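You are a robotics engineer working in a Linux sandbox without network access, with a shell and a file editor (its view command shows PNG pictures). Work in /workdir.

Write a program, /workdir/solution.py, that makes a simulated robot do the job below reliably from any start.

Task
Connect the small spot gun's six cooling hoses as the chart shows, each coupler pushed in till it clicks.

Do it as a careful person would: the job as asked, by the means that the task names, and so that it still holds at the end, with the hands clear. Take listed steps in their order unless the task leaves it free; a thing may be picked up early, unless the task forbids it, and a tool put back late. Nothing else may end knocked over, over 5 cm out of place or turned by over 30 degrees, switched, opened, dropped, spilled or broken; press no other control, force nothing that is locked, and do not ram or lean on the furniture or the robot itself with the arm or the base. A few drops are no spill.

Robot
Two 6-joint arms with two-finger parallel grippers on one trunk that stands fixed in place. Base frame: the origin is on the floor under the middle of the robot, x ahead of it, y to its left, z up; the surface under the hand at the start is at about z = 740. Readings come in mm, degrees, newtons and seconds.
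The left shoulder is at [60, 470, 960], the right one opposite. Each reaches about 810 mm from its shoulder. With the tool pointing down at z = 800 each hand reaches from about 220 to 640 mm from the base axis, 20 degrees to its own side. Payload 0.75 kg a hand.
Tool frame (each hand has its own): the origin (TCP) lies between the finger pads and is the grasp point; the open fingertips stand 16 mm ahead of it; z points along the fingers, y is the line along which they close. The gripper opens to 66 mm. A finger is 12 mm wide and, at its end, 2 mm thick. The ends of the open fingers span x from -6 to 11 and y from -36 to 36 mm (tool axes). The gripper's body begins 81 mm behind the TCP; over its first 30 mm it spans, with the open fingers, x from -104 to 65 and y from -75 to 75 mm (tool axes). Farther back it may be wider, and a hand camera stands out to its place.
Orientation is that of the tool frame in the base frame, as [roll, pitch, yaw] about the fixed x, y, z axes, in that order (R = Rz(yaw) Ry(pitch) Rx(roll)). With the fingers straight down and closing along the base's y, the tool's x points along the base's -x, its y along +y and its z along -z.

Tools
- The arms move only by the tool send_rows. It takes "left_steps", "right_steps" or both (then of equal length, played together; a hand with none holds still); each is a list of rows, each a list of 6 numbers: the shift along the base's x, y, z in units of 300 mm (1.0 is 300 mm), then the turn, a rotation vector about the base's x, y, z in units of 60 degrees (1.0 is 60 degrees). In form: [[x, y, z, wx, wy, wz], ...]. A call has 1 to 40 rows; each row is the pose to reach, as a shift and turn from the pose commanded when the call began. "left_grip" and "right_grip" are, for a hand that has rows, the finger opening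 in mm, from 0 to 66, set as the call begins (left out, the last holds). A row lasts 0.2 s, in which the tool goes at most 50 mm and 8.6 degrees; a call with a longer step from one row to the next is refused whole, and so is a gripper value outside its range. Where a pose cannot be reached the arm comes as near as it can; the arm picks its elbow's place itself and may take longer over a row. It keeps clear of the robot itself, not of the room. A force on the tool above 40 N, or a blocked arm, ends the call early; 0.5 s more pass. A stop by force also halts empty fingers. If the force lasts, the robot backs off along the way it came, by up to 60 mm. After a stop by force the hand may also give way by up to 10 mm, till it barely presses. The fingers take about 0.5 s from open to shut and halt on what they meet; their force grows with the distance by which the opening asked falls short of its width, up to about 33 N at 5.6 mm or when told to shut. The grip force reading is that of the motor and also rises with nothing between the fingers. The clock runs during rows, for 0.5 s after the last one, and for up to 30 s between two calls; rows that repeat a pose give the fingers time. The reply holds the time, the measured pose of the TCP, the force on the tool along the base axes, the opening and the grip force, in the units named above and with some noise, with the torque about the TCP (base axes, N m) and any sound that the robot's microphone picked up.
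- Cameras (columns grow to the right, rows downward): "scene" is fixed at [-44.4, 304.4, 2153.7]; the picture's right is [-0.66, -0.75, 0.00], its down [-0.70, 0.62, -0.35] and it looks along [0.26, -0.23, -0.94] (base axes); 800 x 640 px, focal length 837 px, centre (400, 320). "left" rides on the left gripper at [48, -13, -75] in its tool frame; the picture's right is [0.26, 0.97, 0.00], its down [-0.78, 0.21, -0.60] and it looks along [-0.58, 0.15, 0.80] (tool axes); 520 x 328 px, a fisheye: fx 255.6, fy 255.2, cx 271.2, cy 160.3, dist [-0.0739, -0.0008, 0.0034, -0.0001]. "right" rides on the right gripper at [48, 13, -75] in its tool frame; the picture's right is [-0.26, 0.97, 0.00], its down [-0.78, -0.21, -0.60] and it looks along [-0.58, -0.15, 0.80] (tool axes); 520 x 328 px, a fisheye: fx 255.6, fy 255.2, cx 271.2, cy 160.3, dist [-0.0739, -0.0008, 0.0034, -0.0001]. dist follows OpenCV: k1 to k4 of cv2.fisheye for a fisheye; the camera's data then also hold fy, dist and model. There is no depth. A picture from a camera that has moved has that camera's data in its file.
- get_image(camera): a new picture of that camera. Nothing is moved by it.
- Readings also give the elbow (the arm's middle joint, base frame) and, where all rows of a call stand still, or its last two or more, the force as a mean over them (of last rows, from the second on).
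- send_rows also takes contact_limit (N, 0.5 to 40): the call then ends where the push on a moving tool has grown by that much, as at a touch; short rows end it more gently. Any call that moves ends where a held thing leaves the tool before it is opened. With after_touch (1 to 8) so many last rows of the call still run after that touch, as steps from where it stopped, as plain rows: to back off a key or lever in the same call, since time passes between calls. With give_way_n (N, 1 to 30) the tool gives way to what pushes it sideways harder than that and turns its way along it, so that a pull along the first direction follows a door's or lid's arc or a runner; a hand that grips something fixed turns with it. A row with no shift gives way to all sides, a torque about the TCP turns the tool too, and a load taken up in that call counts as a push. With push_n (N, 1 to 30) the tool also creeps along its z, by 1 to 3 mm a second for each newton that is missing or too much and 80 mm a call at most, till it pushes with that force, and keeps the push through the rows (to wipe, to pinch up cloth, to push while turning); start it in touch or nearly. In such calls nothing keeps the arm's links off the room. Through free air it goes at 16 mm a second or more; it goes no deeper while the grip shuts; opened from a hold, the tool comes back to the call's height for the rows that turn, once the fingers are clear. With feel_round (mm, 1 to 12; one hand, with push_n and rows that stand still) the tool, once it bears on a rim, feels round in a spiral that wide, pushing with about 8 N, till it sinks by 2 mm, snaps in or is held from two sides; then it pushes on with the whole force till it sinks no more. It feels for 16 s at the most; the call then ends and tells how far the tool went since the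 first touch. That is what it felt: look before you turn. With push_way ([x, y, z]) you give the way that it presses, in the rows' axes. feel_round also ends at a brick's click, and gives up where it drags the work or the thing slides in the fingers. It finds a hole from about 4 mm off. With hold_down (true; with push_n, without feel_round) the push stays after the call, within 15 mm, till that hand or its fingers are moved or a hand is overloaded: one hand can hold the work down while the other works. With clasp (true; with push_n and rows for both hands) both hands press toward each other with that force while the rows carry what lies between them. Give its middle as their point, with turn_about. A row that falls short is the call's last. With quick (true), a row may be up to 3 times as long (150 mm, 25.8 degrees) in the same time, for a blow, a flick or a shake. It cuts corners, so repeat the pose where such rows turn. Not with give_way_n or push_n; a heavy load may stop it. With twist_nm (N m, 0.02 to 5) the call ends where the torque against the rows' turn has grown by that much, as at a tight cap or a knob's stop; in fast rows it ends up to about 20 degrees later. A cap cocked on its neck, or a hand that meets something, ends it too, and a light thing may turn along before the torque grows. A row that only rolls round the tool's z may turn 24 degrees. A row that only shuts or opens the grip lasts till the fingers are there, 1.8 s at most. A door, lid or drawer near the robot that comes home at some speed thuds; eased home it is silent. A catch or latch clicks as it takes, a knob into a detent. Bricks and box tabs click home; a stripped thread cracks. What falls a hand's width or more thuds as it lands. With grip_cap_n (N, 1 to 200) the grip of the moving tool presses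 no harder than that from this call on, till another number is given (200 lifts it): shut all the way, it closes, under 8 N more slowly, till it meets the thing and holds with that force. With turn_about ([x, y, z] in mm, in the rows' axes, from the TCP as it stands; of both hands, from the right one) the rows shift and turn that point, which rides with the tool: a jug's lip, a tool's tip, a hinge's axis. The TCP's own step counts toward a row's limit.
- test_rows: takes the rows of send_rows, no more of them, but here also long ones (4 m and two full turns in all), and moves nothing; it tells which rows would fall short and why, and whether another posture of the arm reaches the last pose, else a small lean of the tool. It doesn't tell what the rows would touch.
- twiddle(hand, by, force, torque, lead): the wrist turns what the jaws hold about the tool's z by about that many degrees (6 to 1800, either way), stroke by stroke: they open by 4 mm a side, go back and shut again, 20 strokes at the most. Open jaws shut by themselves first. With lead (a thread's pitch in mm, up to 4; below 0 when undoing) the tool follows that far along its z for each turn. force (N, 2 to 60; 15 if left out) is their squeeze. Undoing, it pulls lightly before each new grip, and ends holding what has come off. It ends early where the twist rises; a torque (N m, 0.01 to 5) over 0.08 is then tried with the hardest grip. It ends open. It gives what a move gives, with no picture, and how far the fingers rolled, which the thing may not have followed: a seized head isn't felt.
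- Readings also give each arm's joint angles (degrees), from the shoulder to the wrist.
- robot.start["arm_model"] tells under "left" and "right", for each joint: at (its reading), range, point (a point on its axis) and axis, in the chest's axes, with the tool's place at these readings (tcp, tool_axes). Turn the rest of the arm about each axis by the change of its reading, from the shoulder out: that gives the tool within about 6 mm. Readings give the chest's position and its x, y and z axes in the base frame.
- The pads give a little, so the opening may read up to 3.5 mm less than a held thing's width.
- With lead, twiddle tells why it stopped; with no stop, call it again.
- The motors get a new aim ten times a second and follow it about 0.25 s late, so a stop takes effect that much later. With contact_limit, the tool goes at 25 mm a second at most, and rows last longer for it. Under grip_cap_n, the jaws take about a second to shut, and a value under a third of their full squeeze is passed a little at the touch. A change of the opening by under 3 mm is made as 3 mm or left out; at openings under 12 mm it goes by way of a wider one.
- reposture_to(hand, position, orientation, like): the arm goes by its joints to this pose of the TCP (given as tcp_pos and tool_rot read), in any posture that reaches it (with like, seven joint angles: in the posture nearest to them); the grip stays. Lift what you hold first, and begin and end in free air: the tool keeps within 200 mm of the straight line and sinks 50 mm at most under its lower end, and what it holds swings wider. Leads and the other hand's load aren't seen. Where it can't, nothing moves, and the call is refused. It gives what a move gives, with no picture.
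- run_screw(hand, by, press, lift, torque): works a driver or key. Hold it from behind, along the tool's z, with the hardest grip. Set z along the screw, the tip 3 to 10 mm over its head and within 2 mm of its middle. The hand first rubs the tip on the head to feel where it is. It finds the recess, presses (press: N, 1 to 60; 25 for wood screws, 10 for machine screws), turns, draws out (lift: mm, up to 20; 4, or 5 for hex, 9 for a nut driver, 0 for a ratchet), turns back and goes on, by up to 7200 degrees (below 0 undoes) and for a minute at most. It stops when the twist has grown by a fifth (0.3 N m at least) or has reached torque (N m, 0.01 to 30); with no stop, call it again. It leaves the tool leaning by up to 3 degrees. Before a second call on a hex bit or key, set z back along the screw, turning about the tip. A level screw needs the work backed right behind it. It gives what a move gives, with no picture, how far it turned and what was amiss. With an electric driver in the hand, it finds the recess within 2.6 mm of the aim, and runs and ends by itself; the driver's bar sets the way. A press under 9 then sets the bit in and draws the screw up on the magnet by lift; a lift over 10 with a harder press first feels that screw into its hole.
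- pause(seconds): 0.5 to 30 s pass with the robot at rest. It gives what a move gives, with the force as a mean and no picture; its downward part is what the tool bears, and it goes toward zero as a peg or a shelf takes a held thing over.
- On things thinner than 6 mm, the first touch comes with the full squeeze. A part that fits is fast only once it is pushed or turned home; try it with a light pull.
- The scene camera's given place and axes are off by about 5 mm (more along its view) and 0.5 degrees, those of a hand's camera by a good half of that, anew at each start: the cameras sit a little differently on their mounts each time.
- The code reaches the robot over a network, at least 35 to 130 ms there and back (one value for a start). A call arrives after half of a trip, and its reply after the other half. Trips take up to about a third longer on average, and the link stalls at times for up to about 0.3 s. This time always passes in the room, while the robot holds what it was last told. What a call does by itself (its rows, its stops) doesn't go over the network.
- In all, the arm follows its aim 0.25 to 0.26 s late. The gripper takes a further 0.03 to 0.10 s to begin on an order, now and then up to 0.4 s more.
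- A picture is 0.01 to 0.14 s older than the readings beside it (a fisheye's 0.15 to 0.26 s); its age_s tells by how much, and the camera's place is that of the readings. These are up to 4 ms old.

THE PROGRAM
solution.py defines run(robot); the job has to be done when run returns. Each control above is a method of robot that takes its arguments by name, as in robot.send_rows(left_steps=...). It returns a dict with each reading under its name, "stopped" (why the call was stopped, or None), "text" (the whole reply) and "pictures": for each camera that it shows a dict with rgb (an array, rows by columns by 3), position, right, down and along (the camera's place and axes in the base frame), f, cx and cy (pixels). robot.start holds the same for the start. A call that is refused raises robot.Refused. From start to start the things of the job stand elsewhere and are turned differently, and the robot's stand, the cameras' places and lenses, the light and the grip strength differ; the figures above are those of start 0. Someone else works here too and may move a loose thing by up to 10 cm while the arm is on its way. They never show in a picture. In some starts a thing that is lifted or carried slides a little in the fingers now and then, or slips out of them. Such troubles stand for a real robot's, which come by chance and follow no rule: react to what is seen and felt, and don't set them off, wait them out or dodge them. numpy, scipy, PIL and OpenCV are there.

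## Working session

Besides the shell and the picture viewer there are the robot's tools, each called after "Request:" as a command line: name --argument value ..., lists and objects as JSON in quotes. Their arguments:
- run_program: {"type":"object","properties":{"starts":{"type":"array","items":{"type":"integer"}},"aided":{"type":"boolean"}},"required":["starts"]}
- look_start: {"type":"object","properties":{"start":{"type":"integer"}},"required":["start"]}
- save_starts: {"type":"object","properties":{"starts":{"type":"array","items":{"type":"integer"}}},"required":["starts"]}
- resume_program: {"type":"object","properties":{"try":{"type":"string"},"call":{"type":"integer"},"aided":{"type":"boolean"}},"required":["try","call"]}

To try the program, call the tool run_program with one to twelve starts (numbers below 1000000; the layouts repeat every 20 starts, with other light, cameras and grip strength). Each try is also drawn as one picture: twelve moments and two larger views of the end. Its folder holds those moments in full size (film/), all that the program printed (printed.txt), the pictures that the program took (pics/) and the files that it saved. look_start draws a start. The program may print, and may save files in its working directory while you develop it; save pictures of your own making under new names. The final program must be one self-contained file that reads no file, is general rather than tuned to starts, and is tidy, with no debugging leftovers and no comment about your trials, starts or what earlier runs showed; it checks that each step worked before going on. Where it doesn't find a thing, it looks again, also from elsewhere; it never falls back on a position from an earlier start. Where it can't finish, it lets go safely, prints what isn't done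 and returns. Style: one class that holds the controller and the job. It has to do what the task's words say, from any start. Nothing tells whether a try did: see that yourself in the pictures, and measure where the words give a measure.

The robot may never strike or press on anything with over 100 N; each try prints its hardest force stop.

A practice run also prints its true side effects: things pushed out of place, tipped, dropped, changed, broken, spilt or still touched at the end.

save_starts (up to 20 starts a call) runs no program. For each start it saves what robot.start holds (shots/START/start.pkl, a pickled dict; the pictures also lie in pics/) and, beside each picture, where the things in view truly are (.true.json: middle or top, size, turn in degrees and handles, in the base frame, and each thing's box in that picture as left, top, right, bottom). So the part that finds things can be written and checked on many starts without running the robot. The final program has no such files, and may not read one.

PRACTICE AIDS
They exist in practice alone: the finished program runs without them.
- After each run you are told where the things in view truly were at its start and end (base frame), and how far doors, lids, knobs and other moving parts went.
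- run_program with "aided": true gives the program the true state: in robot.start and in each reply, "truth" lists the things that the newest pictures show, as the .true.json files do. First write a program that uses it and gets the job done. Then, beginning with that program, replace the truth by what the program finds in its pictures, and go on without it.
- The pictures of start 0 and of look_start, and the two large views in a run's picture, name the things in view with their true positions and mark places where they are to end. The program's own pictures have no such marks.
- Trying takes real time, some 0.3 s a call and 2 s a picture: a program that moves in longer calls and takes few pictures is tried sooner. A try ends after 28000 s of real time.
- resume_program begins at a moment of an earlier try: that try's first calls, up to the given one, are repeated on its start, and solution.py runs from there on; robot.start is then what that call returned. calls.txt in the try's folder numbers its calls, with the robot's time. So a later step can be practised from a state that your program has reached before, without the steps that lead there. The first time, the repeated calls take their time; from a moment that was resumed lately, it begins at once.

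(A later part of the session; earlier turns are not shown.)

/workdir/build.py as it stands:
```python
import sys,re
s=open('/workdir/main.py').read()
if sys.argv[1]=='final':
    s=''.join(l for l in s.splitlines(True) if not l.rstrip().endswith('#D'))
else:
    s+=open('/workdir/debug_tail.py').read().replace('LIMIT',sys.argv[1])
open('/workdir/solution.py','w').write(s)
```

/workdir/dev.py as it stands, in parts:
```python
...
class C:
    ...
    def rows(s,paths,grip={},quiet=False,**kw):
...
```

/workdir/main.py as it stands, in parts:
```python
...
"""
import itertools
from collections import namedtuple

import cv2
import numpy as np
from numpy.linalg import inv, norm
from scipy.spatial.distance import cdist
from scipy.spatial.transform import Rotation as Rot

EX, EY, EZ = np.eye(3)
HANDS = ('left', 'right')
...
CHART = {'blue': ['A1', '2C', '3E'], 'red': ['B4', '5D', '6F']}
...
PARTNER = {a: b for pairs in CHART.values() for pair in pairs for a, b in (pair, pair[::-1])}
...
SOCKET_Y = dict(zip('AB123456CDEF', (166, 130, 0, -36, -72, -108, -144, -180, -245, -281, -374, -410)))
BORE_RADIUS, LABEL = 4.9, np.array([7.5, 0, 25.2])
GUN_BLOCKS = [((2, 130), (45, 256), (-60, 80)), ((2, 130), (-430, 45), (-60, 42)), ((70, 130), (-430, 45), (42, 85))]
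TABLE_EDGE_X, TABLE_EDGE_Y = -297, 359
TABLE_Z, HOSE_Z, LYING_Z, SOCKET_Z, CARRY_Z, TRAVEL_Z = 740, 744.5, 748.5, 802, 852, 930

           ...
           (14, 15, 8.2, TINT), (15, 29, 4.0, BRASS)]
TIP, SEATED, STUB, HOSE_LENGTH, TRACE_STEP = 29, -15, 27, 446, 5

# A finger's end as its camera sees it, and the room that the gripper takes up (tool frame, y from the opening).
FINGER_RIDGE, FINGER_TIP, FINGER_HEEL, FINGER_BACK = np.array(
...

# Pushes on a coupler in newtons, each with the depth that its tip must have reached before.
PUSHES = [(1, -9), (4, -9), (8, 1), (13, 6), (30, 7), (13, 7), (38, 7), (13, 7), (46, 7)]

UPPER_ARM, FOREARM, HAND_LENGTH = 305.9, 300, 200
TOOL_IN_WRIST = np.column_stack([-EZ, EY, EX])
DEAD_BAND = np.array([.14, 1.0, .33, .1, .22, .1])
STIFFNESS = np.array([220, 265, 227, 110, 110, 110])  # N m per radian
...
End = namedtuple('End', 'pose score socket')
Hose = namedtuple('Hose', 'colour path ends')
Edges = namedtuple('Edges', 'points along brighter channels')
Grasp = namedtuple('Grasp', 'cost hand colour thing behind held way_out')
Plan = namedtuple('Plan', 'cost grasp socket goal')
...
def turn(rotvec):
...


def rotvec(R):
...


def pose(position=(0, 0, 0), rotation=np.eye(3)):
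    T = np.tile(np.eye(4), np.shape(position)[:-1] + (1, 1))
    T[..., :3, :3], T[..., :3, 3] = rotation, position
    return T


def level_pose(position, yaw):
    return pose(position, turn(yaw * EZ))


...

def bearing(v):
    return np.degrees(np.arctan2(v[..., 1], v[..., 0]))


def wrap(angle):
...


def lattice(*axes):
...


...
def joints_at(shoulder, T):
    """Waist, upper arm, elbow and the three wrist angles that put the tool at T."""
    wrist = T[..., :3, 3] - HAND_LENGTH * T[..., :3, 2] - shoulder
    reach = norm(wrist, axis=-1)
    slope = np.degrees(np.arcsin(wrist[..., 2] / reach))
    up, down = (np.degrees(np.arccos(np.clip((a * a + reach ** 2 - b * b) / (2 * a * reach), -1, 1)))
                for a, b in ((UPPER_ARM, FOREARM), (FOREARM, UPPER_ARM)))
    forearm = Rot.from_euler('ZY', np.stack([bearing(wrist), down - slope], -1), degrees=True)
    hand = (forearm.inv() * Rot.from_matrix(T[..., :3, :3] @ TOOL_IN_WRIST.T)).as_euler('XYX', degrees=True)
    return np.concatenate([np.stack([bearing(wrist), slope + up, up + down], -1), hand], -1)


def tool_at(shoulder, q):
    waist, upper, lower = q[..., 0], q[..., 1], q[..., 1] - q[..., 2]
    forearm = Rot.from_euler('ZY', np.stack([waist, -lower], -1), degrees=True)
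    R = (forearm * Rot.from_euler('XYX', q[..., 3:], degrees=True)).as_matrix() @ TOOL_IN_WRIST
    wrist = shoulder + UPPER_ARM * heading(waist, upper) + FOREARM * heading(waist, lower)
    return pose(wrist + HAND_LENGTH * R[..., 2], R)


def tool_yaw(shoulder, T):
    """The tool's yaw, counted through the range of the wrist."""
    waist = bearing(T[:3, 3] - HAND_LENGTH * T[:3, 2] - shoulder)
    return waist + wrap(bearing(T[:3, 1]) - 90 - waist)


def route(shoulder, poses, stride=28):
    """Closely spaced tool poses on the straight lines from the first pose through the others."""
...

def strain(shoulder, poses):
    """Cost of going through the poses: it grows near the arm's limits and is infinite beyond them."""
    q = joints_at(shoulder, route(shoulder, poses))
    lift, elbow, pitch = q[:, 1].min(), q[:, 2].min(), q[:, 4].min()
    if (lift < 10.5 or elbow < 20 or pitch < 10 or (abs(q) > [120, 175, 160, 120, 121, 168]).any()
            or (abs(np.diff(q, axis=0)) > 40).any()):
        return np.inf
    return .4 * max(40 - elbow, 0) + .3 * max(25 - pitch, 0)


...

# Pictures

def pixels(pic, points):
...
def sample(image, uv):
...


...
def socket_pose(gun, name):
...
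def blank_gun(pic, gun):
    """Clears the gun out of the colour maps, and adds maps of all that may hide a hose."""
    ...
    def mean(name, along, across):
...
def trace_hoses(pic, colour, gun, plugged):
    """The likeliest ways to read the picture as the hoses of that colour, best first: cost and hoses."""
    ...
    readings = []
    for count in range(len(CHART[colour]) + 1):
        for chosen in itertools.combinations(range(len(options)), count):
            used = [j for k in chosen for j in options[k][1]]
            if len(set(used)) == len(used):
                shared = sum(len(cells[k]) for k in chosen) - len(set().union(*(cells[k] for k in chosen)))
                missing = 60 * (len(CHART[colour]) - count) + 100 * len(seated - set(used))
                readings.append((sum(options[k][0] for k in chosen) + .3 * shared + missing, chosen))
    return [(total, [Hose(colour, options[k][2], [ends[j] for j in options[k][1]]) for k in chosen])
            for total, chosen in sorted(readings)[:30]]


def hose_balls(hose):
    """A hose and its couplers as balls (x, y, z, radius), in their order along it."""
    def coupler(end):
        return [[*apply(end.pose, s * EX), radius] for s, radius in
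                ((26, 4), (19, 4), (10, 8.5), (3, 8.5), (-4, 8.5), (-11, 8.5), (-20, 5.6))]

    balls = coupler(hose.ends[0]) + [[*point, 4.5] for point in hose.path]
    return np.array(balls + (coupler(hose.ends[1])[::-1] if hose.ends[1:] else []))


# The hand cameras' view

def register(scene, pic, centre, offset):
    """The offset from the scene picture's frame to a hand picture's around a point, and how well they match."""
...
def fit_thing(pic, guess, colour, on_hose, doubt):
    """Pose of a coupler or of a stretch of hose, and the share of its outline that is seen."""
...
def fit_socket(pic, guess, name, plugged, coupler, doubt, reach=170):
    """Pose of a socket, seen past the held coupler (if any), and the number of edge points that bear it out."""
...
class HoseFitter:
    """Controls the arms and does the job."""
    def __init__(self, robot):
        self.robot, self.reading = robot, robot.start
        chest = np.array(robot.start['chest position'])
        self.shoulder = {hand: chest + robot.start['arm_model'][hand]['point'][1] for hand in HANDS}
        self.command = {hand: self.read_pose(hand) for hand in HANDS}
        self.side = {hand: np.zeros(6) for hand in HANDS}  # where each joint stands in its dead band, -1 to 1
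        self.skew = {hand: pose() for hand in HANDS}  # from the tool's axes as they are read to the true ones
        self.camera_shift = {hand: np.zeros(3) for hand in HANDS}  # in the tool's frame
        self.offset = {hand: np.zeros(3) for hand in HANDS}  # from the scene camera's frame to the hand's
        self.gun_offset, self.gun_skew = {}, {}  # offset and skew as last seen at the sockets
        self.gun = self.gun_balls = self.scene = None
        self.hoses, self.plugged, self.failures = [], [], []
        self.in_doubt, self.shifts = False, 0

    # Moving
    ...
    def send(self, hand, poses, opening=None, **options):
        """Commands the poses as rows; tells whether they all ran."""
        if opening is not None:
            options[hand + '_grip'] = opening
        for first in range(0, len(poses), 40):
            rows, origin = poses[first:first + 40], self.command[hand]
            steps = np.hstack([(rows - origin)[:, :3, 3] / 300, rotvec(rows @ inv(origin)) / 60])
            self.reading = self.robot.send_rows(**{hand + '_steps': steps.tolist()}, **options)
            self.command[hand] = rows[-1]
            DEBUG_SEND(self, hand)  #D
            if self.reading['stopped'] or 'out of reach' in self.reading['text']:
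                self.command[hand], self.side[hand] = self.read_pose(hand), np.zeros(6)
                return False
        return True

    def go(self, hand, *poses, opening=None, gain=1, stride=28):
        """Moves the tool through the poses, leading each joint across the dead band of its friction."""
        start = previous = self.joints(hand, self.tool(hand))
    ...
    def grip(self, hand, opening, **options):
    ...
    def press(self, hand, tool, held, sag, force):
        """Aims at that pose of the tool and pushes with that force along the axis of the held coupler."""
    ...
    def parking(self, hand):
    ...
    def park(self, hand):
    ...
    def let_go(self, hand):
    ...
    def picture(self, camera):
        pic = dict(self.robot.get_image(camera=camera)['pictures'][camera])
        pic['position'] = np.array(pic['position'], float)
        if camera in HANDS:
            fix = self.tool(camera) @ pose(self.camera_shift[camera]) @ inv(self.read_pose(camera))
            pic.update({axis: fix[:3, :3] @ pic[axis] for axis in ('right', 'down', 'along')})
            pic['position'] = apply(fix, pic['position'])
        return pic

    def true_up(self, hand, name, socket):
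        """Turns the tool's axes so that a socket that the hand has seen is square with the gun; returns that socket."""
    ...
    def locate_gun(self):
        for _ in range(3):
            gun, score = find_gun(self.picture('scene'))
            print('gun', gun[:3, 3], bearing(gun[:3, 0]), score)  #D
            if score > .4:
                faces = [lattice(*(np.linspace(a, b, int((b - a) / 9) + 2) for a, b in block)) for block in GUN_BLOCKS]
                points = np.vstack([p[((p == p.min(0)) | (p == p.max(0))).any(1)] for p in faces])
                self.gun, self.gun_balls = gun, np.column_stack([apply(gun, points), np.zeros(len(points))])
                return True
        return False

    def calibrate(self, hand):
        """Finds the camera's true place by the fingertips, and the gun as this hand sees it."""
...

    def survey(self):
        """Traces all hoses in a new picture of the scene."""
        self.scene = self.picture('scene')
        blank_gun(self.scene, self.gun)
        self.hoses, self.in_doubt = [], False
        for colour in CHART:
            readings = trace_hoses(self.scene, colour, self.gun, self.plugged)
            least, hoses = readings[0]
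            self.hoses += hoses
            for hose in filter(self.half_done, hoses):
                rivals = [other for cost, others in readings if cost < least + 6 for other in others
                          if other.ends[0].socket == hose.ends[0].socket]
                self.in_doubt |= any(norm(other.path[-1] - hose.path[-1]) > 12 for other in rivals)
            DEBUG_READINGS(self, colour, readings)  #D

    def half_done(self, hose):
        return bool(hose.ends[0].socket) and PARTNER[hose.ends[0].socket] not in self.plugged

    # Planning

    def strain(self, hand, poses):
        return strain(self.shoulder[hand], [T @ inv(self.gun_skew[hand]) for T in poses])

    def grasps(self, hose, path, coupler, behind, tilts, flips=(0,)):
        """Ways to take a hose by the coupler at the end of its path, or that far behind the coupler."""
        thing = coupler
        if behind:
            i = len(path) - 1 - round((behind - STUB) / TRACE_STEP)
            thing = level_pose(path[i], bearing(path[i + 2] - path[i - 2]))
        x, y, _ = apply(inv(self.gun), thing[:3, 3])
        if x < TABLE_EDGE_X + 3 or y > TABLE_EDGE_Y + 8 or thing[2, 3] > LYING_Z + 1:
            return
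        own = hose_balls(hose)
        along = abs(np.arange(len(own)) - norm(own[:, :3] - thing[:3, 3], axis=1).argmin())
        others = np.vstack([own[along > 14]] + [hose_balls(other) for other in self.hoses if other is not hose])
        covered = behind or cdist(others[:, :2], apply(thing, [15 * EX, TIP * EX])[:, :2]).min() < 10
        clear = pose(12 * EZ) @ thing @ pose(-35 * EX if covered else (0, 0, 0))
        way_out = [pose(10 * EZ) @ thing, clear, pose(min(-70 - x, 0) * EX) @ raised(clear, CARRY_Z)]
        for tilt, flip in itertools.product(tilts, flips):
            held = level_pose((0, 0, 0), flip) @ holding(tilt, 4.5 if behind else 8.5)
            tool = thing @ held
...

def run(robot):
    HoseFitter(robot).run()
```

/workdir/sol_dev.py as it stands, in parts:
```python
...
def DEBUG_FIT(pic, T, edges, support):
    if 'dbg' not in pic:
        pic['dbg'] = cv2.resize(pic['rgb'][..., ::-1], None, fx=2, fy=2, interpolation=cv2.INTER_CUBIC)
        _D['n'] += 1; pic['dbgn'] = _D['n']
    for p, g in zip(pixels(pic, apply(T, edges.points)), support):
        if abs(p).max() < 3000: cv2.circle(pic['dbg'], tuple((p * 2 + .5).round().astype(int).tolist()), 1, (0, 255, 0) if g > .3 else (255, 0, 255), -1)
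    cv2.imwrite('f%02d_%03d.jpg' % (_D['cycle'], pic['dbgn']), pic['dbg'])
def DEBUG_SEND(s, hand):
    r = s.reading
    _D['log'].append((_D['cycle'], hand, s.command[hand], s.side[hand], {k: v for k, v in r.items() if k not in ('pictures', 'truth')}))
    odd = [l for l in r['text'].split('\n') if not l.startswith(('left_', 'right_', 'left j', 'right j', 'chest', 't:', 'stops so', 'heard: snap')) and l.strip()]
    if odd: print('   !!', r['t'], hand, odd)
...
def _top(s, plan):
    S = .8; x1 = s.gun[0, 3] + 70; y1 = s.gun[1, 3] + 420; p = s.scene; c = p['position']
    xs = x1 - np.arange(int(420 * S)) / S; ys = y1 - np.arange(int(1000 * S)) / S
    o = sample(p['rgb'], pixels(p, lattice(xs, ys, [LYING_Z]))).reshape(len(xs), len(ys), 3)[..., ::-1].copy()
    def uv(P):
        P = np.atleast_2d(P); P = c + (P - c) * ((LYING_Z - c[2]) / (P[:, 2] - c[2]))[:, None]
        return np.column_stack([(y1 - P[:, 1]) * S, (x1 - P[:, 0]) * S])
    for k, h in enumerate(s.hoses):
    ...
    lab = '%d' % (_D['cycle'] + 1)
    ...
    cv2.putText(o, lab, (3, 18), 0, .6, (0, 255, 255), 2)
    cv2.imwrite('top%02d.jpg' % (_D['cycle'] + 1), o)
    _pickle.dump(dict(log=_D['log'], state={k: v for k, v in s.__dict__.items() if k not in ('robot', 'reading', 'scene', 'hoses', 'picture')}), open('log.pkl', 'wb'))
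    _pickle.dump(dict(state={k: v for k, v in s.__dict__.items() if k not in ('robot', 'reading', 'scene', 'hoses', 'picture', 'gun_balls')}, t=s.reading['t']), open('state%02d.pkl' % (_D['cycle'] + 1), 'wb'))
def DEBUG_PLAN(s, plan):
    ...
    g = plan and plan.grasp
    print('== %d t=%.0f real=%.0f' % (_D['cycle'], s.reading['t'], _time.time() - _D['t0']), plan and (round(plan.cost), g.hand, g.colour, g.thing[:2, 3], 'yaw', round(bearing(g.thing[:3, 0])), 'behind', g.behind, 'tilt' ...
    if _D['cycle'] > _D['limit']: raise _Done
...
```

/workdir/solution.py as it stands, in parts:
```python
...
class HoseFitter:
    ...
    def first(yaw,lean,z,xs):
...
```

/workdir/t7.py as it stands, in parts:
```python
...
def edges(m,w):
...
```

View /workdir/v/m.png

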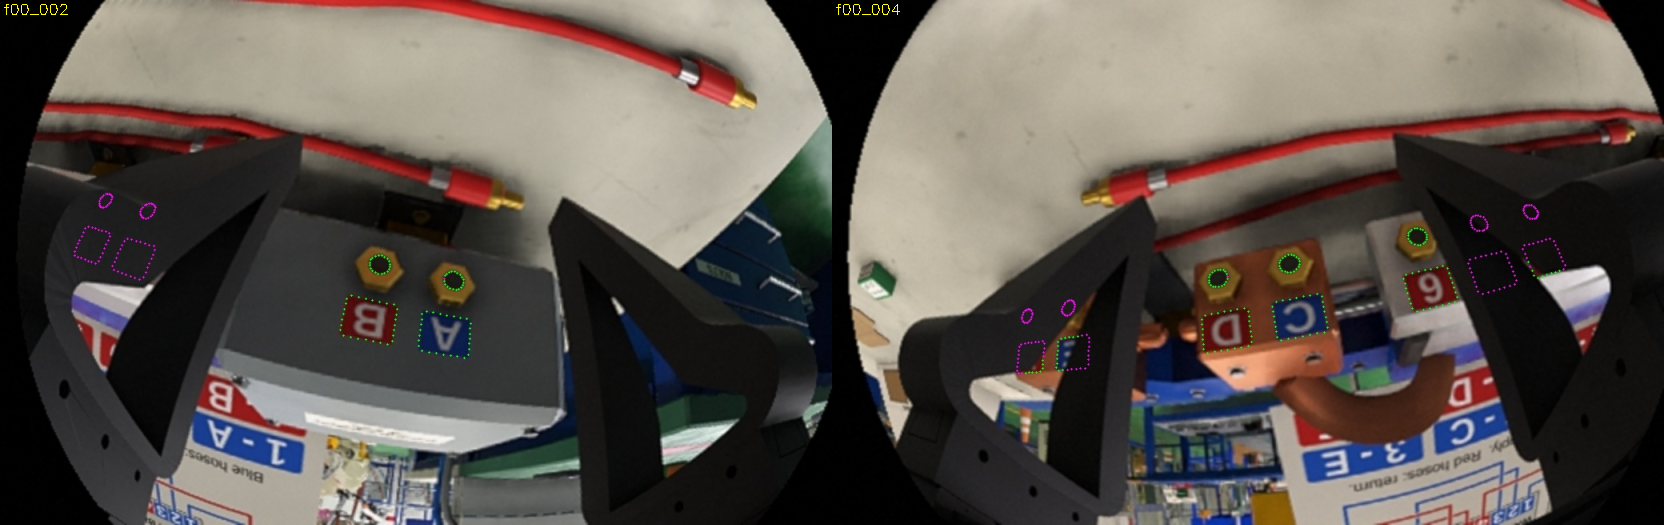

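```bash
cd /workdir; cp main.py main_v3.py; python3 - <<'E'
s=open('main.py').read()
def rep(a,b,cnt=1):
    global s
    assert s.count(a)>=1,a
    if cnt==1: assert s.count(a)==1,(a,s.count(a))
    s=s.replace(a,b)
def between(a,b,new):
    global s
    i=s.index(a);j=s.index(b,i);s=s[:i]+new+s[j:]

rep('''import itertools
from collections import namedtuple
''','''import itertools
from collections import namedtuple
from functools import reduce
''')
rep('from scipy.spatial.distance import cdist\n','from scipy.spatial import KDTree\n')
between('GUN_BLOCKS =','TABLE_EDGE_X','''GUN_BOXES = [((7, 130), (45, 250), (-24, 80)), ((7, 130), (-430, 45), (-22, 42)), ((70, 130), (-430, 45), (42, 85)),
             ((0, 7), (-420, 176), (-10, 10)), ((20, 130), (-400, 200), (-62, -22))]
''')
rep('''TABLE_Z, HOSE_Z,''','''
# In the base frame: the robot's own deck, which the grippers must keep out of, and the heights of things.
DECK = ((-1000, 179), (-1000, 1000), (0, 841))
TABLE_Z, HOSE_Z,''')
rep('TIP, SEATED, STUB, HOSE_LENGTH, TRACE_STEP = 29, -15, 27, 446, 5\n','''TIP, SEATED, STUB, HOSE_LENGTH, TRACE_STEP = 29, -15, 27, 446, 5
LINKS, SPRINGINESS = 20, 500  # a hose as a chain from coupler to coupler; its stiffness over a coupler's friction
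''')
between("# A finger's end as",'# Pushes on','''# In the tool's frame, with a finger's y counted from its pad: the finger's end as its camera sees it, and cross
# sections of fingers and gripper (z, least x, greatest x, greatest y).
FINGER_RIDGE, FINGER_TIP, FINGER_HEEL, FINGER_BACK = np.array(
    [[10.0, 9.1, 6.8], [8.3, .8, 19.4], [-1.7, .3, 18.1], [-8.7, 2.3, -.9]])
FINGER_SECTIONS = [(19.4, -2, 8.5, 2.5), (6.8, -6, 10, 9), (-6, -10, 11, 10), (-20, -13, 13, 14), (-34, -18, 15, 20),
                   (-48, -23, 20, 25), (-64, -28, 27, 28)]
BODY_SECTIONS = [(-68, 30, 65, 32), (-81, -40, 15, 75), (-81, -104, 65, 28), (-140, -45, 45, 45)]
LOOK_OPENING, GRASP_OPENING = 44, 26

# Ways to hold a thing: tilt back over the hose, lean to the side, and turn about the vertical.
PLUG_GRIPS = list(itertools.product((20, 28, 12), (0, -10, 10, -20, 20), [0]))
SHIFT_GRIPS = list(itertools.product((20, 0), (0, -12, 12, -24, 24, -35, 35), (0, 180)))

''')
rep("(13, 7), (46, 7)]","(13, 7), (46, 7), (13, 7), (56, 7)]")
rep('''DEAD_BAND =''','''JOINT_RANGE = np.array([[-120, 10.5, 20, -120, 10, -168], [120, 175, 160, 120, 121, 168]])
DEAD_BAND =''')
rep("'colour path ends'","'colour shape ends'")
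rep("'cost hand colour thing behind held way_out'","'hand colour thing on_hose held way_out'")

between('def level_pose','def bearing','''def rolled(angle):
    return pose(rotation=turn(angle * EX))


def raised(T, height):
    return pose(np.maximum(T[..., :3, 3], [-np.inf, -np.inf, height]), T[..., :3, :3])


def apply(T, points):
    return np.asarray(points, float) @ T[:3, :3].T + T[:3, 3]


def heading(yaw, pitch=0):
    yaw, pitch = np.broadcast_arrays(np.radians(yaw), np.radians(pitch))
    return np.stack([np.cos(yaw) * np.cos(pitch), np.sin(yaw) * np.cos(pitch), np.sin(pitch)], -1)


def axes_along(yaw, pitch=0):
    return np.stack([heading(yaw, pitch), heading(yaw + 90), heading(yaw, pitch + 90)], -1)


def level_pose(position, yaw):
    return pose(position, axes_along(yaw))


''')
rep('''# Arms
''','''def excess(value, limit):
    return np.maximum(value - limit, 0)


def resample(line, links):
    along = np.r_[0, norm(np.diff(line, axis=0), axis=1).cumsum()]
    return np.column_stack([np.interp(np.linspace(0, along[-1], links + 1), along, column) for column in line.T])


def box_distance(points, boxes):
    """How far each point lies outside the nearest box."""
    columns = np.moveaxis(points, -1, 0).astype(np.float32, order='C')
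    return reduce(np.minimum, (reduce(np.maximum, (np.maximum(low - c, c - high) for c, (low, high) in zip(columns, box)))
                               for box in boxes))


# Arms
''')
between("    forearm = Rot.from_euler('ZY', np.stack([bearing(wrist)",'def tool_at','''    M = axes_along(bearing(wrist), slope - down).swapaxes(-1, -2) @ T[..., :3, :3] @ TOOL_IN_WRIST.T
    hand = np.degrees([np.arctan2(M[..., 1, 0], -M[..., 2, 0]), np.arccos(np.clip(M[..., 0, 0], -1, 1)),
                       np.arctan2(M[..., 0, 1], M[..., 0, 2])])
    return np.stack([bearing(wrist), slope + up, up + down, *hand], -1)


''')
between("    forearm = Rot.from_euler('ZY', np.stack([waist","    wrist = shoulder + UPPER",'''    R = axes_along(waist, lower) @ Rot.from_euler('XYX', q[..., 3:], degrees=True).as_matrix() @ TOOL_IN_WRIST
''')
rep('''    waist = bearing(T[:3, 3] - HAND_LENGTH * T[:3, 2] - shoulder)
    return waist + wrap(bearing(T[:3, 1]) - 90 - waist)''','''    waist = bearing(T[..., :3, 3] - HAND_LENGTH * T[..., :3, 2] - shoulder)
    return waist + wrap(bearing(T[..., :3, 1]) - 90 - waist)''')
between('def strain(shoulder','# Pictures','''def strain(q):
    """Cost of an arm's posture: it grows near the joints' limits, and steeply beyond them."""
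    beyond = np.maximum(JOINT_RANGE[0] - q, q - JOINT_RANGE[1])
    return .4 * excess(40, q[..., 2]) + .3 * excess(25, q[..., 4]) + 8 * excess(beyond, -1.5).sum(-1)


def holding(tilt, lean=0, flip=0, on_hose=False):
    """Pose of the tool in the frame of the thing that it holds, as deep as the table allows at that lean."""
    R, lean = turn(-tilt * EY) @ np.diag([-1, 1, -1]), np.radians(abs(lean))
    depth = (5 - 5.5 * np.sin(lean) if on_hose else 7.3 - 9 * np.sin(lean)) / np.cos(lean)
    return level_pose((0, 0, 0), flip) @ pose([-4.5, 0, -depth] - R @ (FINGER_TIP * [1, 0, 1]), R)


def taking(things, grips, on_hose=False):
    """Poses of the tool that take each lying thing with each grip."""
    return things[..., None, :, :] @ [rolled(grip[1]) @ holding(*grip, on_hose) for grip in grips]


def hovering(tool):
    return tool @ pose([12, 0, -50])


def gripper_points(tools, opening):
    """Points on the gripper at each pose, nine to a cross section."""
    sections = [(z, low, high, y + opening / 2) for z, low, high, y in FINGER_SECTIONS] + BODY_SECTIONS
    points = np.vstack([lattice(np.linspace(low, high, 3), (-y, 0, y), [z]) for z, low, high, y in sections])
    return points @ tools[..., :3, :3].swapaxes(-1, -2) + tools[..., None, :3, 3]


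# Hoses

def hose_from(colour, ends, path):
    """A hose by its traced path; an end that isn't seen is put where the path leads."""
    if len(ends) < 2:
        yaw = bearing(path[-1] - path[-4])
        ends = [ends[0], End(level_pose(path[-1] * [1, 1, 0] + STUB * heading(yaw) + LYING_Z * EZ, yaw), 0, None)]
    return Hose(colour, resample(np.vstack([ends[0].pose[:3, 3], path, ends[1].pose[:3, 3]]), LINKS), ends)


def crowd_of(hoses):
    """A search tree of points along the hoses and their couplers, and in the room below them."""
    coupler = np.vstack([lattice((-12, -4, 4, 10), (-4, 4), [4]), lattice((18, 25), [0], [0])])
    points = np.vstack([np.empty((0, 3))] + [resample(hose.shape, 5 * LINKS) for hose in hoses]
                       + [apply(end.pose, coupler) for hose in hoses for end in hose.ends])
    points = np.vstack([points - drop * EZ for drop in range(0, 70, 6)])
    return KDTree(points[points[:, 2] > TABLE_Z - 2])


def dragged(hose, nodes, ways, released):
    """Where a hose comes to lie when each of these nodes is led along its way (x, y, turn).

    The hose is taken for a level elastic rod that rubs on the table with its couplers alone. Its state is the place
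    of its first node and the angles of its links.
    """
    count, links, anchored = len(nodes), np.diff(hose.shape[:, :2], axis=0), bool(hose.ends[0].socket)
    lengths = .985 * norm(links, axis=1)
    rest = np.r_[hose.shape[0, :2], np.unwrap(np.radians(bearing(links)))]
    marks = np.column_stack([np.zeros(count), np.full(count, LINKS), nodes])
    levers = lengths * (marks[..., None] > np.arange(LINKS))
    one = np.eye(LINKS + 2)
    bends, gripped = np.diff(one[2:], axis=0), one[2 + np.minimum(nodes, LINKS - 1)]
    springs = SPRINGINESS * bends.T @ bends
    state = np.tile(rest, (count, 1))

    def directions(quarters=0):
        return heading(np.degrees(state[:, 2:]) + 90 * quarters)[..., :2]

    def places():
        return state[:, None, :2] + levers @ directions()

    stages = [(a + k * (b - a), True) for a, b in zip(ways, ways[1:]) for k in (.25, .5, .75, 1)]
    for aim, held in stages + [(ways[-1], not released)] * 4:
        goal, slid = places(), np.full((count, 3), 10.)
        goal[:, 2] = aim[:, :2]
        turned = rest + gripped * np.radians(aim[:, 2:])
        clamps = 100 * SPRINGINESS * (held * gripped + anchored * one[2])
        drags = clamps + .01 * SPRINGINESS * one[2:].sum(0)
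        for _ in range(4):
            grips = np.repeat([1, 1, 0] / np.maximum(slid, .1) + [10 * anchored, 0, 10 * held], 2, 1)
            J = np.concatenate([np.tile(np.eye(2), (count, 3, 1, 1)),
                                levers[:, :, None] * directions(1).swapaxes(1, 2)[:, None]], -1).reshape(count, 6, -1)
            pulls = J.swapaxes(1, 2) * grips[:, None]
            load = pulls @ (goal - places()).reshape(count, 6, 1) + (clamps * (turned - state) - state @ springs)[..., None]
            state = state + np.linalg.solve(pulls @ J + springs + drags[:, None] * one, load)[..., 0]
            slid = norm(places() - goal, axis=-1)
    flat = np.concatenate([state[:, None, :2], lengths[:, None] * directions()], 1).cumsum(1)
    return np.dstack([flat, np.full((count, LINKS + 1), LYING_Z)])


def link_yaws(shapes):
    return np.unwrap(bearing(np.diff(shapes, axis=-2)) % 360, period=360)


def winding(shapes, seat, name):
    """The yaw of a hose's last end, counted from where it has to point in that socket to leave a plain loop."""
    yaw = link_yaws(shapes)[..., -1]
    return yaw - 360 * (SOCKET_Y[name] < SOCKET_Y[seat]) if seat else wrap(yaw)


''')
rep("[Hose(colour, options[k][2], [ends[j] for j in options[k][1]]) for k in chosen]","[hose_from(colour, [ends[j] for j in options[k][1]], options[k][2]) for k in chosen]")
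between('def hose_balls',"# The hand cameras' view",'')

rep('''        self.gun = self.gun_balls = self.scene = None
        self.hoses, self.plugged, self.failures = [], [], []
        self.in_doubt, self.shifts = False, 0
''','''        self.gun = self.scene = None
        self.hoses, self.plugged, self.clicked = [], [], []
        self.snapped = False
        self.failures, self.shifts = [], 0  # since the last coupler went in
        self.rng = np.random.default_rng(0)
''')
rep('''            self.reading = self.robot.send_rows(**{hand + '_steps': steps.tolist()}, **options)
            self.command[hand] = rows[-1]
''','''            try:
                self.reading = self.robot.send_rows(**{hand + '_steps': steps.tolist()}, **options)
            except self.robot.Refused as refusal:
                print('REFUSED', refusal)  #D
                return False
            self.command[hand] = rows[-1]
            self.snapped |= 'snap' in self.reading['text']
''')
between("                faces = [lattice(","                return True\n        return False\n\n    def calibrate","                self.gun = gun\n")

between('    def survey(self):','def run(robot)','''    def survey(self):
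        """Traces all hoses in a new picture of the scene. A free end that may be another hose's counts as unseen."""
        self.scene = self.picture('scene')
        blank_gun(self.scene, self.gun)
        self.hoses = []
        for colour in CHART:
            readings = trace_hoses(self.scene, colour, self.gun, self.plugged)
            least, hoses = readings[0]
            for hose in hoses:
                seat, end = hose.ends
                rivals = [other for cost, others in readings if cost < least + 6 for other in others
                          if seat.socket and other.ends[0].socket == seat.socket]
                if any(norm(other.shape[-1] - hose.shape[-1]) > 15 for other in rivals):
                    end = end._replace(score=0)
                self.hoses.append(hose._replace(ends=[seat, end]))
            DEBUG_READINGS(self, colour, readings)  #D

    # Planning

    def posture(self, hand, tools):
        """The joint angles that will bring the tool to these poses."""
        return joints_at(self.shoulder[hand], tools @ inv(self.gun_skew[hand]))

    def clearances(self, tools):
        """How clear the gripper stays of the gun with its seated couplers, and of the deck, on its way to these poses."""
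        hover = hovering(tools)
        points = np.concatenate([gripper_points(tools, GRASP_OPENING), gripper_points(hover, LOOK_OPENING),
                                 gripper_points(pose(35 * EZ) @ hover, LOOK_OPENING)], -2)
        seats = [((-55, 0), (SOCKET_Y[name] - 8, SOCKET_Y[name] + 8), (-8, 8)) for name in self.plugged]
        return (box_distance(apply(inv(self.gun), points), GUN_BOXES + seats).min(-1),
                box_distance(points + np.mean(list(self.offset.values()), 0), [DECK]).min(-1))

    def pick_costs(self, tools, crowd):
        """What it costs each hand to come down to these poses."""
        gun, deck = self.clearances(tools)
        costs = excess(12, gun) + 10 * excess(2, gun) + .6 * excess(10, deck) + 10 * excess(0, deck)
        fingers = gripper_points(tools, GRASP_OPENING - 3)[..., :45, :]
        gaps = crowd.query(fingers, distance_upper_bound=10)[0].reshape(costs.shape + (5, 9)).min(-1)
        costs = costs + np.minimum(excess(9, gaps) / 6, 1) @ [16, 7, 3, 3, 3]
        high = raised(hovering(tools), TRAVEL_Z)
        costs = np.stack([costs + np.maximum(strain(self.posture(hand, tools)), strain(self.posture(hand, high)))
                          for hand in HANDS], -1)
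        for hand, place in self.failures:
            near = norm(tools[..., :2, 3] + FINGER_TIP[2] * tools[..., :2, 2] - place[:2], axis=-1) < 24
            costs += near[..., None] * [22 if other == hand else 12 for other in HANDS]
        return costs

    def grip_costs(self, grips):
        """Upright grips are preferred; after failures, chance varies the choice."""
        tilts, leans, _ = np.transpose(grips)
        return .1 * abs(tilts - 20) + .01 * leans ** 2 + self.rng.random(len(grips)) * 4 * min(len(self.failures), 3)

    def approach(self, name, roll):
        """Poses of a coupler above and before its socket, and pressed home."""
        places = [[-TIP - 24, 0, CARRY_Z - SOCKET_Z], [-TIP - 24, 0, 14], [SEATED + 8, 0, 0]]
        return socket_pose(self.gun, name) @ pose(places) @ rolled(roll)

    def arrival(self, hand, name, tilt):
        """Cost and roll of a hand's best way to work at a socket; rolling toward its shoulder lengthens its reach."""
        outward = 1 if hand == 'left' else -1
        hemmed = any(SOCKET_Y[other] - SOCKET_Y[name] == 36 * outward for other in self.plugged)
        rolls = np.array([0, 8, 16] + [24] * (not hemmed)) * -outward
        q = self.posture(hand, np.array([self.approach(name, roll) for roll in rolls]) @ holding(tilt))
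        costs = strain(q).max(1) + .3 * excess(52, q[:, -1, 2]) + (.3 if hemmed else .12) * abs(rolls)
        return costs.min(), rolls[costs.argmin()]

    def plug_costs(self, couplers, yaws, names, grips, crowd):
        """What it costs to plug lying couplers, by coupler, grip, hand and socket; yaws are their windings."""
        tools = taking(couplers, grips)
        coiled = np.stack([abs(tool_yaw(self.shoulder[hand], tools) - yaws[..., None]) > 180 for hand in HANDS], -1)
        arrivals = [[[self.arrival(hand, name, grip[0])[0] for name in names] for hand in HANDS] for grip in grips]
        return (self.pick_costs(tools, crowd) + 45 * coiled + self.grip_costs(grips)[:, None])[..., None] + arrivals

    def outlook(self, shapes, seat, names, crowd):
        """How hard the last end of each foreseen shape will be to plug, allowing for errors of foresight."""
        errors = np.array([[14, 14, 10], [-14, 14, -10], [14, -14, -10], [-14, -14, 10]])
        yaws = winding(shapes, seat, names[0])[:, None] + errors[:, 2]
        couplers = level_pose(shapes[:, None, -1] + errors * [1, 1, 0], yaws)
        costs = self.plug_costs(couplers, yaws, names, [(20, lean, 0) for lean in (0, -18, 18)], crowd)
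        return 25 * np.log1p(costs.min((2, 3, 4)) / 25).mean(1)

    def disorder(self, shapes):
        """Cost of foreseen shapes that are sharply bent or stray from the table before the gun."""
        x, y, _ = np.moveaxis(apply(inv(self.gun), shapes), -1, 0)
        astray = excess(TABLE_EDGE_X + 20, x.min(1)) + excess(y.max(1), TABLE_EDGE_Y - 10) + excess(-520, y.min(1))
        return .3 * astray + 15 * excess((np.radians(np.diff(link_yaws(shapes))) ** 2).sum(1), 1)

    def grasp(self, hand, hose, thing, on_hose, grip, crowd):
        """How to take a thing, draw it clear of the gun and of a hose that covers its tip, and lift it."""
        covered = not on_hose and crowd.query(apply(thing, [18 * EX, TIP * EX]))[0].min() < 9
        x, back = apply(inv(self.gun), thing[:3, 3])[0], pose(-35 * covered * EX)
        leaning = thing @ rolled(grip[1])
        way_out = [leaning @ pose(10 * EZ), pose(-excess(x, -45) * EX + 12 * EZ) @ leaning @ back,
                   raised(pose(-excess(x, -70) * EX) @ thing @ back, CARRY_Z)]
        return Grasp(hand, hose.colour, leaning, on_hose, holding(*grip, on_hose), np.array(way_out))

    def plug_plans(self, hose, names, crowd):
        """Plans that plug a hose's last end, the cheapest first. A first end should leave the second easy to plug."""
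        seat, end = hose.ends[0].socket, hose.ends[1]
        yaw = winding(hose.shape, seat, names[0])
        costs = self.plug_costs(end.pose, np.array(yaw), names, PLUG_GRIPS, crowd) + 150 * excess(.6, end.score)
        for k, name in enumerate([] if seat else names):
            out = self.grasp(None, hose, end.pose, False, PLUG_GRIPS[0], crowd).way_out[-1]
            places = [end.pose, out, *socket_pose(self.gun, name) @ pose([(SEATED - 38) * EX, SEATED * EX])]
            ways = np.array([[[*T[:2, 3], spin]] for T, spin in zip(places, (0, 0, -yaw, -yaw))])
            shapes = dragged(hose, [LINKS], ways, False)[:, ::-1]
            costs[..., k] += np.minimum(self.outlook(shapes, name, [PARTNER[name]], crowd), 25) + self.disorder(shapes)
        for i in np.argsort(costs, None)[:20]:
            g, h, k = np.unravel_index(i, costs.shape)
            yield Plan(costs[g, h, k], self.grasp(HANDS[h], hose, end.pose, False, PLUG_GRIPS[g], crowd), names[k],
                       self.arrival(HANDS[h], names[k], PLUG_GRIPS[g][0])[1])

    def shift_plans(self, hose, names, crowd, trials=700):
        """Plans that take a hose somewhere and lay it so that its last end can be plugged, the cheapest first."""
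        seat, end = hose.ends[0].socket, hose.ends[1]
        places = np.r_[2:LINKS - 1, LINKS]
        things = np.array([*level_pose(hose.shape[2:-2], bearing(hose.shape[3:-1] - hose.shape[1:-3])), end.pose])
        tools = np.array([*taking(things[:-1], SHIFT_GRIPS, True), taking(end.pose, SHIFT_GRIPS)])
        x, y, z = apply(inv(self.gun), things[:, :3, 3]).T
        unsure = 200 * ((x < TABLE_EDGE_X + 3) | (y > TABLE_EDGE_Y + 8) | (z > LYING_Z + 2 - SOCKET_Z))
        unsure[-1] += 60 * (end.score < .4)
        picks = self.pick_costs(tools, crowd) + self.grip_costs(SHIFT_GRIPS)[:, None] + unsure[:, None, None]
        odds = np.exp((picks.min() - picks) / 8 + (picks.min(1, keepdims=True) - picks) / 3)
        odds[-1] *= 4
        p, g, h = np.unravel_index(self.rng.choice(odds.size, trials, p=odds.ravel() / odds.sum()), odds.shape)

        moves = self.rng.normal(size=(trials, 3)) * [70, 80, 35]
        goals = level_pose(things[p, :3, 3] + moves * [1, 1, 0], bearing(things[p, :3, 0]) + moves[:, 2])
        laying = goals @ np.array([holding(tilt, 0, flip) for tilt, _, flip in SHIFT_GRIPS])[g]
        shoulders = np.array([self.shoulder[hand] for hand in HANDS])[h]
        spins = tool_yaw(shoulders, laying) - tool_yaw(shoulders, tools[p, g])
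        taut = excess(norm(goals[:, :3, 3] - hose.shape[0], axis=1), .9 * places[p] * HOSE_LENGTH / 18) * bool(seat)
        costs = (picks[p, g, h] + .5 * self.pick_costs(laying, crowd)[np.arange(trials), h] + 2 * taut
                 + 200 * (abs(spins - moves[:, 2]) > 90) + .03 * norm(moves, axis=1))

        good = np.argsort(costs)[:trials // 2]
        start = things[p[good], :3, 3] * [1, 1, 0]
        ways = np.array([start, start - excess(x[p[good], None], -70) * EX, start + moves[good]])
        shapes = dragged(hose, places[p[good]], ways, True)
        moved = norm(shapes[:, -1] - hose.shape[-1], axis=1)
        costs = (costs[good] + self.outlook(shapes, seat, names, crowd) + self.disorder(shapes) + .02 * moved
                 + excess(50, moved) * (.3 + 2 * excess(.6, end.score)) + (20 if seat else 45) + 8 * self.shifts)
        for i, cost in zip(good[np.argsort(costs)], np.sort(costs)[:20]):
            grasp = self.grasp(HANDS[h[i]], hose, things[p[i]], places[p[i]] < LINKS, SHIFT_GRIPS[g[i]], crowd)
            yield Plan(cost, grasp, None, goals[i])

    def feasible(self, plan):
        grasp = plan.grasp
        tool = grasp.thing @ grasp.held
        onward = self.approach(plan.socket, plan.goal) if plan.socket else [raised(plan.goal, CARRY_Z), plan.goal]
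        way = [self.parking(grasp.hand), raised(hovering(tool), TRAVEL_Z), hovering(tool), tool,
               *np.concatenate([grasp.way_out, onward]) @ grasp.held]
        q = self.posture(grasp.hand, route(self.shoulder[grasp.hand], way))
        return (((JOINT_RANGE[0] < q) & (q < JOINT_RANGE[1])).all() and abs(np.diff(q, axis=0)).max() < 40
                and min(self.clearances(tool)) > 0)

    def free_ends(self):
        """Each unplugged end as the last of its hose, with the sockets open to it and a cost that sets the order.

        A hose that is half done comes first, then those nearest to the gun, which later loops would cover.
        """
        for hose in self.hoses:
            seat, others = hose.ends[0].socket, [other for other in self.hoses if other is not hose]
            pairs = [pair for pair in CHART[hose.colour] if not set(pair) & set(self.plugged)]
            if seat and PARTNER[seat] not in self.plugged:
                yield -100, hose, [PARTNER[seat]], others
            elif pairs and not seat:
                gaps = np.maximum(-apply(inv(self.gun), hose.shape)[:, 0], 0)
                delay = .8 * np.minimum(gaps, 130).mean() + .15 * gaps.mean()
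                for turned in (hose, Hose(hose.colour, hose.shape[::-1], hose.ends[::-1])):
                    yield delay, turned, [pair[int(turned.shape[-1, 1] < turned.shape[0, 1])] for pair in pairs], others

    def best_plan(self):
        ends, best = sorted(self.free_ends(), key=lambda end: end[0]), None
        for plans, least in ((self.plug_plans, 0), (self.shift_plans, 22)):
            for delay, hose, names, others in ends:
                if best is None or delay + least * (1 if hose.ends[0].socket else 2.2) < best.cost:
                    plan = next(filter(self.feasible, plans(hose, names, crowd_of(others))), None)
                    DEBUG_OPTION(self, delay, hose, plan)  #D
                    if plan and (best is None or delay + plan.cost < best.cost):
                        best = plan._replace(cost=delay + plan.cost)
        return best

    # Handling

    def take(self, hand, tool, on_hose):
        """Comes down on a thing, narrowing the fingers so that they slip in beside it; tells how far it fell short."""
        for height, opening in ((7, None), (2, 14 if on_hose else 21), (0, None), (0, None)):
            self.go(hand, tool @ pose(-height * EZ), opening=opening, stride=10)
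            miss = apply(inv(tool), self.tool(hand)[:3, 3])
            print('   at', miss, self.reading[hand + '_ft_force'])  #D
            if not height and miss[2] > -1.2:
                break
        return -miss[2]

    def pick(self, grasp, firmly):
        """Takes hold of the thing and lifts it; tells whether it is held."""
        hand, centre, on_hose = grasp.hand, grasp.thing[:3, 3], grasp.on_hose
        self.skew[hand] = pose(rotation=turn(rotvec(self.gun_skew[hand]) * EZ))
        hover = hovering(pose(self.offset[hand]) @ grasp.thing @ grasp.held)
        if not self.go(hand, raised(hover, TRAVEL_Z), hover, opening=LOOK_OPENING):
            return False
        pic = self.picture(hand)
        offset, match = register(self.scene, pic, centre, self.offset[hand])
        doubts = ([.1, 3, 3, .01, 1, 8], [.1, 2, 3, .01, 1, 4]) if on_hose else ([4, 3, 5, .01, 3, 5], [2, 2, 3, .01, 2, 3])
        thing, share = fit_thing(pic, pose(offset) @ grasp.thing, grasp.colour, on_hose, doubts[0])
        print('  hover: reg', offset, round(match, 2), 'fit', thing[:3, 3] - centre, rotvec(inv(grasp.thing) @ thing), round(share, 2))  #D
        if match < .45 or share < .35:
            return False
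        self.go(hand, thing @ grasp.held @ pose(-20 * EZ), opening=GRASP_OPENING, stride=15)
        thing, share = fit_thing(self.picture(hand), thing, grasp.colour, on_hose, doubts[1])
        print('  near: fit', thing[:3, 3] - centre, rotvec(inv(grasp.thing) @ thing), round(share, 2))  #D
        if share < .35:
            return False
        self.offset[hand] = (self.offset[hand] + thing[:3, 3] - centre) / 2
        if self.take(hand, thing @ grasp.held, on_hose) > 4 and firmly:
            return False
        self.grip(hand, 0, grip_cap_n=15 if on_hose else 200)
        print('  width', self.reading[hand + '_width'], self.reading[hand + '_finger_force'])  #D
        if self.holds(grasp):
            shift = pose((self.tool(hand) - grasp.thing @ grasp.held)[:3, 3])
            self.go(hand, *shift @ grasp.way_out @ grasp.held, stride=15)
        return self.holds(grasp)

    def holds(self, grasp):
        low, high = (3, 11) if grasp.on_hose else (12.5, 18.5)
        return low < self.reading[grasp.hand + '_width'] < high

    def lay_down(self, grasp, goal):
        goal = pose(self.offset[grasp.hand] + 4 * EZ) @ goal
        for height, stride in ((CARRY_Z - 30, 20), (goal[2, 3] + 12, 15), (0, 8)):
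            self.go(grasp.hand, raised(goal, height) @ grasp.held, stride=stride)

    def sight(self, grasp, name, held, doubt):
        """The tool's pose in the held coupler's frame, or None if coupler or socket aren't seen as they should be."""
        hand = grasp.hand
        pic, tool = self.picture(hand), self.tool(hand)
        play = np.array([3, 1, 3, .01, 5, 2]) * min(doubt / 3, 1)
        coupler, share = fit_thing(pic, tool @ inv(held), grasp.colour, False, play)
        socket, count = fit_socket(pic, self.socket(hand, name), name, self.plugged, coupler, [doubt] * 3 + [doubt / 4] * 3)
        slip = grasp.held @ inv(tool) @ coupler
        print('  sight: slip', slip[:3, 3], rotvec(slip), round(share, 2), 'socket', (socket - socket_pose(self.gun, name))[:3, 3], rotvec(socket), round(count), 'tip', apply(inv(socket) @ coupler, TIP * EX))  #D
        firm = self.holds(grasp) and abs(slip[0, 3]) < 6 and abs(slip[2, 3]) < 5 and norm(rotvec(slip)) < 14
        if not firm or share < .35 or count < 25:
            return None
        self.true_up(hand, name, socket)
        return inv(coupler) @ tool

    def socket(self, hand, name):
        """A socket's pose as this hand finds it."""
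        return pose(self.gun_offset[hand]) @ socket_pose(self.gun, name)

    def aim(self, hand, name, held, tip):
        """The tool's pose that lines the coupler up with the socket, its tip at that place of the socket's frame."""
        socket, axes = self.socket(hand, name), (self.tool(hand) @ inv(held))[:3, :3]
        lined_up = turn(np.degrees(np.cross(axes[:, 0], socket[:3, 0]))) @ axes
        return pose(apply(socket, tip - TIP * EX), lined_up) @ held

    def push_in(self, hand, name, held, aside=(0, 0, 0)):
        """Feeds the coupler into the bore in small steps, then pushes till it clicks; tells how deep its tip is."""
        def tip():
            return apply(inv(self.socket(hand, name)) @ self.tool(hand) @ inv(held), TIP * EX)

        def ahead(step):
            return self.aim(hand, name, held, (tip()[0] + step) * EX + aside)

        for _ in range(12):
            if tip()[0] < 0:
                self.go(hand, ahead(3), gain=.85)
                print('   tip', tip(), self.reading[hand + '_ft_force'])  #D
        sag = self.sag(hand)
        for force, least_depth in PUSHES:
            if self.snapped or not least_depth < tip()[0] < 24:
                break
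            if not self.press(hand, ahead(2.5), held, sag, force):
                sag = np.zeros(6)
            print('   press', force, tip(), self.reading[hand + '_ft_force'], 'STOP' * bool(self.reading['stopped']), 'SNAP' * self.snapped)  #D
        self.press(hand, self.tool(hand), held, sag, 0)
        return tip()[0]

    def push_home(self, grasp, name, roll):
        """Takes fresh holds of a coupler that sticks in its socket and pushes again; tells whether it is still there."""
        hand, grasp = grasp.hand, grasp._replace(held=holding(20))
        for _ in range(3):
            self.let_go(hand)
            guess = self.socket(hand, name) @ pose((SEATED - 3) * EX) @ rolled(roll)
            self.go(hand, guess @ grasp.held @ pose(-30 * EZ), stride=12)
            coupler, share = fit_thing(self.picture(hand), guess, grasp.colour, False, [4, 3, 3, .01, 3, 3])
            print('  lodged', (inv(guess) @ coupler)[:3, 3], round(share, 2))  #D
            if share < .35:
                return False
            self.take(hand, coupler @ grasp.held, False)
            self.grip(hand, 0)
            held = self.sight(grasp, name, grasp.held, 3)
            if held is not None:
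                self.push_in(hand, name, held)
            if self.snapped:
                break
        return True

    def plug(self, grasp, name, roll):
        """Carries the held coupler to its socket and pushes it in; tells whether it sits there."""
        hand, self.snapped = grasp.hand, False
        self.skew[hand] = self.gun_skew[hand]
        self.go(hand, *pose(self.gun_offset[hand]) @ self.approach(name, roll)[:2] @ grasp.held, stride=20)
        held = self.sight(grasp, name, grasp.held, 6) if self.holds(grasp) else None
        for aside in ([0, 0, 0], [0, 0, 0], [0, 0, 0], [0, 0, 1.2], [0, 1.2, 0], [0, -1.2, 0], [0, 0, -1.2]):
            if held is None:
                break
            for gap in (19, 14):
                self.go(hand, self.aim(hand, name, held, -gap * EX), stride=12)
            held = self.sight(grasp, name, held, 2)
            if held is not None:
                depth = self.push_in(hand, name, held, aside)
                if self.snapped or depth > 8:
                    return self.snapped or self.push_home(grasp, name, roll)
                for gap in (8, 24):
                    self.go(hand, self.aim(hand, name, held, -gap * EX), stride=6)
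                held = self.sight(grasp, name, held, 4)
        return False

    def carry_out(self, plan):
        """Tells whether the plan worked."""
        grasp, name = plan.grasp, plan.socket
        if not self.pick(grasp, firmly=bool(name)):
            return False
        if not name:
            self.lay_down(grasp, plan.goal)
            self.shifts += 1
            return True
        if self.plug(grasp, name, plan.goal):
            self.plugged.append(name)
            self.clicked += [name] * self.snapped
            self.shifts, self.failures = 0, []
            return True
        if self.holds(grasp):
            self.go(grasp.hand, self.approach(name, plan.goal)[0] @ grasp.held, grasp.way_out[-1] @ grasp.held)
            self.lay_down(grasp, pose(-12 * EZ) @ grasp.way_out[1])
        return False

    def run(self):
        for hand in HANDS:
            self.park(hand)
        if not self.locate_gun():
            print('Nothing is connected: the gun was not found.')
            return
        for hand in HANDS:
            ready = self.calibrate(hand)
            self.park(hand)
            if not ready:
                print(f'Nothing is connected: the {hand} hand did not see the sockets.')
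                return
        for _ in range(60):
            self.survey()
            if len(self.plugged) == len(SOCKET_Y):
                break
            plan = self.best_plan()
            DEBUG_PLAN(self, plan)  #D
            if plan:
                if not self.carry_out(plan):
                    self.failures.append((plan.grasp.hand, plan.grasp.thing[:3, 3]))
                    print('  FAILED')  #D
                self.let_go(plan.grasp.hand)
                self.park(plan.grasp.hand)
        left = ['-'.join(sorted(pair)) for pairs in CHART.values() for pair in pairs if not set(pair) <= set(self.clicked)]
        print('Not connected: ' + ', '.join(left) if left else 'All six hoses are connected.')


''')
open('main.py','w').write(s)
E
cat > debug_tail.py <<'E'


# ---- development only
import time as _time, pickle as _pickle, os as _os, builtins as _b
np.set_printoptions(precision=1, suppress=True, linewidth=220)
_D = dict(n=0, log=[], t0=_time.time(), cycle=0, ims=[], limit=LIMIT, stdout=False)
def print(*a):
    if _D['stdout'] or str(a[0]).startswith(('Not', 'All')): _b.print(*a)
    with open('dbg.txt', 'a') as f: _b.print(*a, file=f)
def DEBUG_FIT(pic, T, edges, support):
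    if 'dbg' not in pic:
        pic['dbg'] = cv2.resize(pic['rgb'][..., ::-1], None, fx=2, fy=2, interpolation=cv2.INTER_CUBIC)
        _D['n'] += 1; pic['dbgn'] = _D['n']
    for p, g in zip(pixels(pic, apply(T, edges.points)), support):
        if abs(p).max() < 3000: cv2.circle(pic['dbg'], tuple((p * 2 + .5).round().astype(int).tolist()), 1, (0, 255, 0) if g > .3 else (255, 0, 255), -1)
    cv2.imwrite('f%02d_%03d.jpg' % (_D['cycle'], pic['dbgn']), pic['dbg'])
def DEBUG_SEND(s, hand):
    r = s.reading
    _D['log'].append((_D['cycle'], hand, s.command[hand], s.side[hand], {k: v for k, v in r.items() if k not in ('pictures', 'truth')}))
    odd = [l for l in r['text'].split('\n') if not l.startswith(('left_', 'right_', 'left j', 'right j', 'chest', 't:', 'stops so', 'heard: snap', 'Waits')) and l.strip()]
    if odd: print('   !!', r['t'], hand, [l[-75:] if 'reach' in l else l[:85] for l in odd])
def DEBUG_READINGS(s, colour, readings):
    print(' ', colour, [round(c) for c, _ in readings[:4]], [[e.socket or (tuple(e.pose[:2, 3].round().astype(int).tolist()), round(float(e.score), 2)) for e in h.ends] for h in s.hoses if h.colour == colour])
    if colour == 'red': _top(s, None)
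def _desc(plan):
    if not plan: return 'none'
    g = plan.grasp
    return '%.0f %s %s (%.0f,%.0f) yaw %.0f %s tilt %.0f lean %.0f %s-> %s %s' % (plan.cost, g.hand, g.colour, *g.thing[:2, 3], bearing(g.thing[:3, 0]), 'hose' if g.on_hose else 'end', np.degrees(np.arccos(min(-g.held[2, 2], 1))), np.degrees(np.arcsin(g.thing[2, 1])), 'flip ' * int(g.held[1, 1] < 0), plan.socket or '~', plan.goal if plan.socket else '(%.0f,%.0f) yaw %.0f' % (*plan.goal[:2, 3], bearing(plan.goal[:3, 0])))
def DEBUG_OPTION(s, delay, hose, plan):
    print('    option %.0f' % delay, hose.shape[-1, :2].round(), _desc(plan))
    if plan: _D[id(plan.grasp)] = hose, plan.grasp
def _foresee(s, plan):
    hose = _D[id(plan.grasp)][0]; g = plan.grasp; k = norm(hose.shape - g.thing[:3, 3], axis=1).argmin(); yaw = bearing(g.thing[:3, 0])
    if plan.socket:
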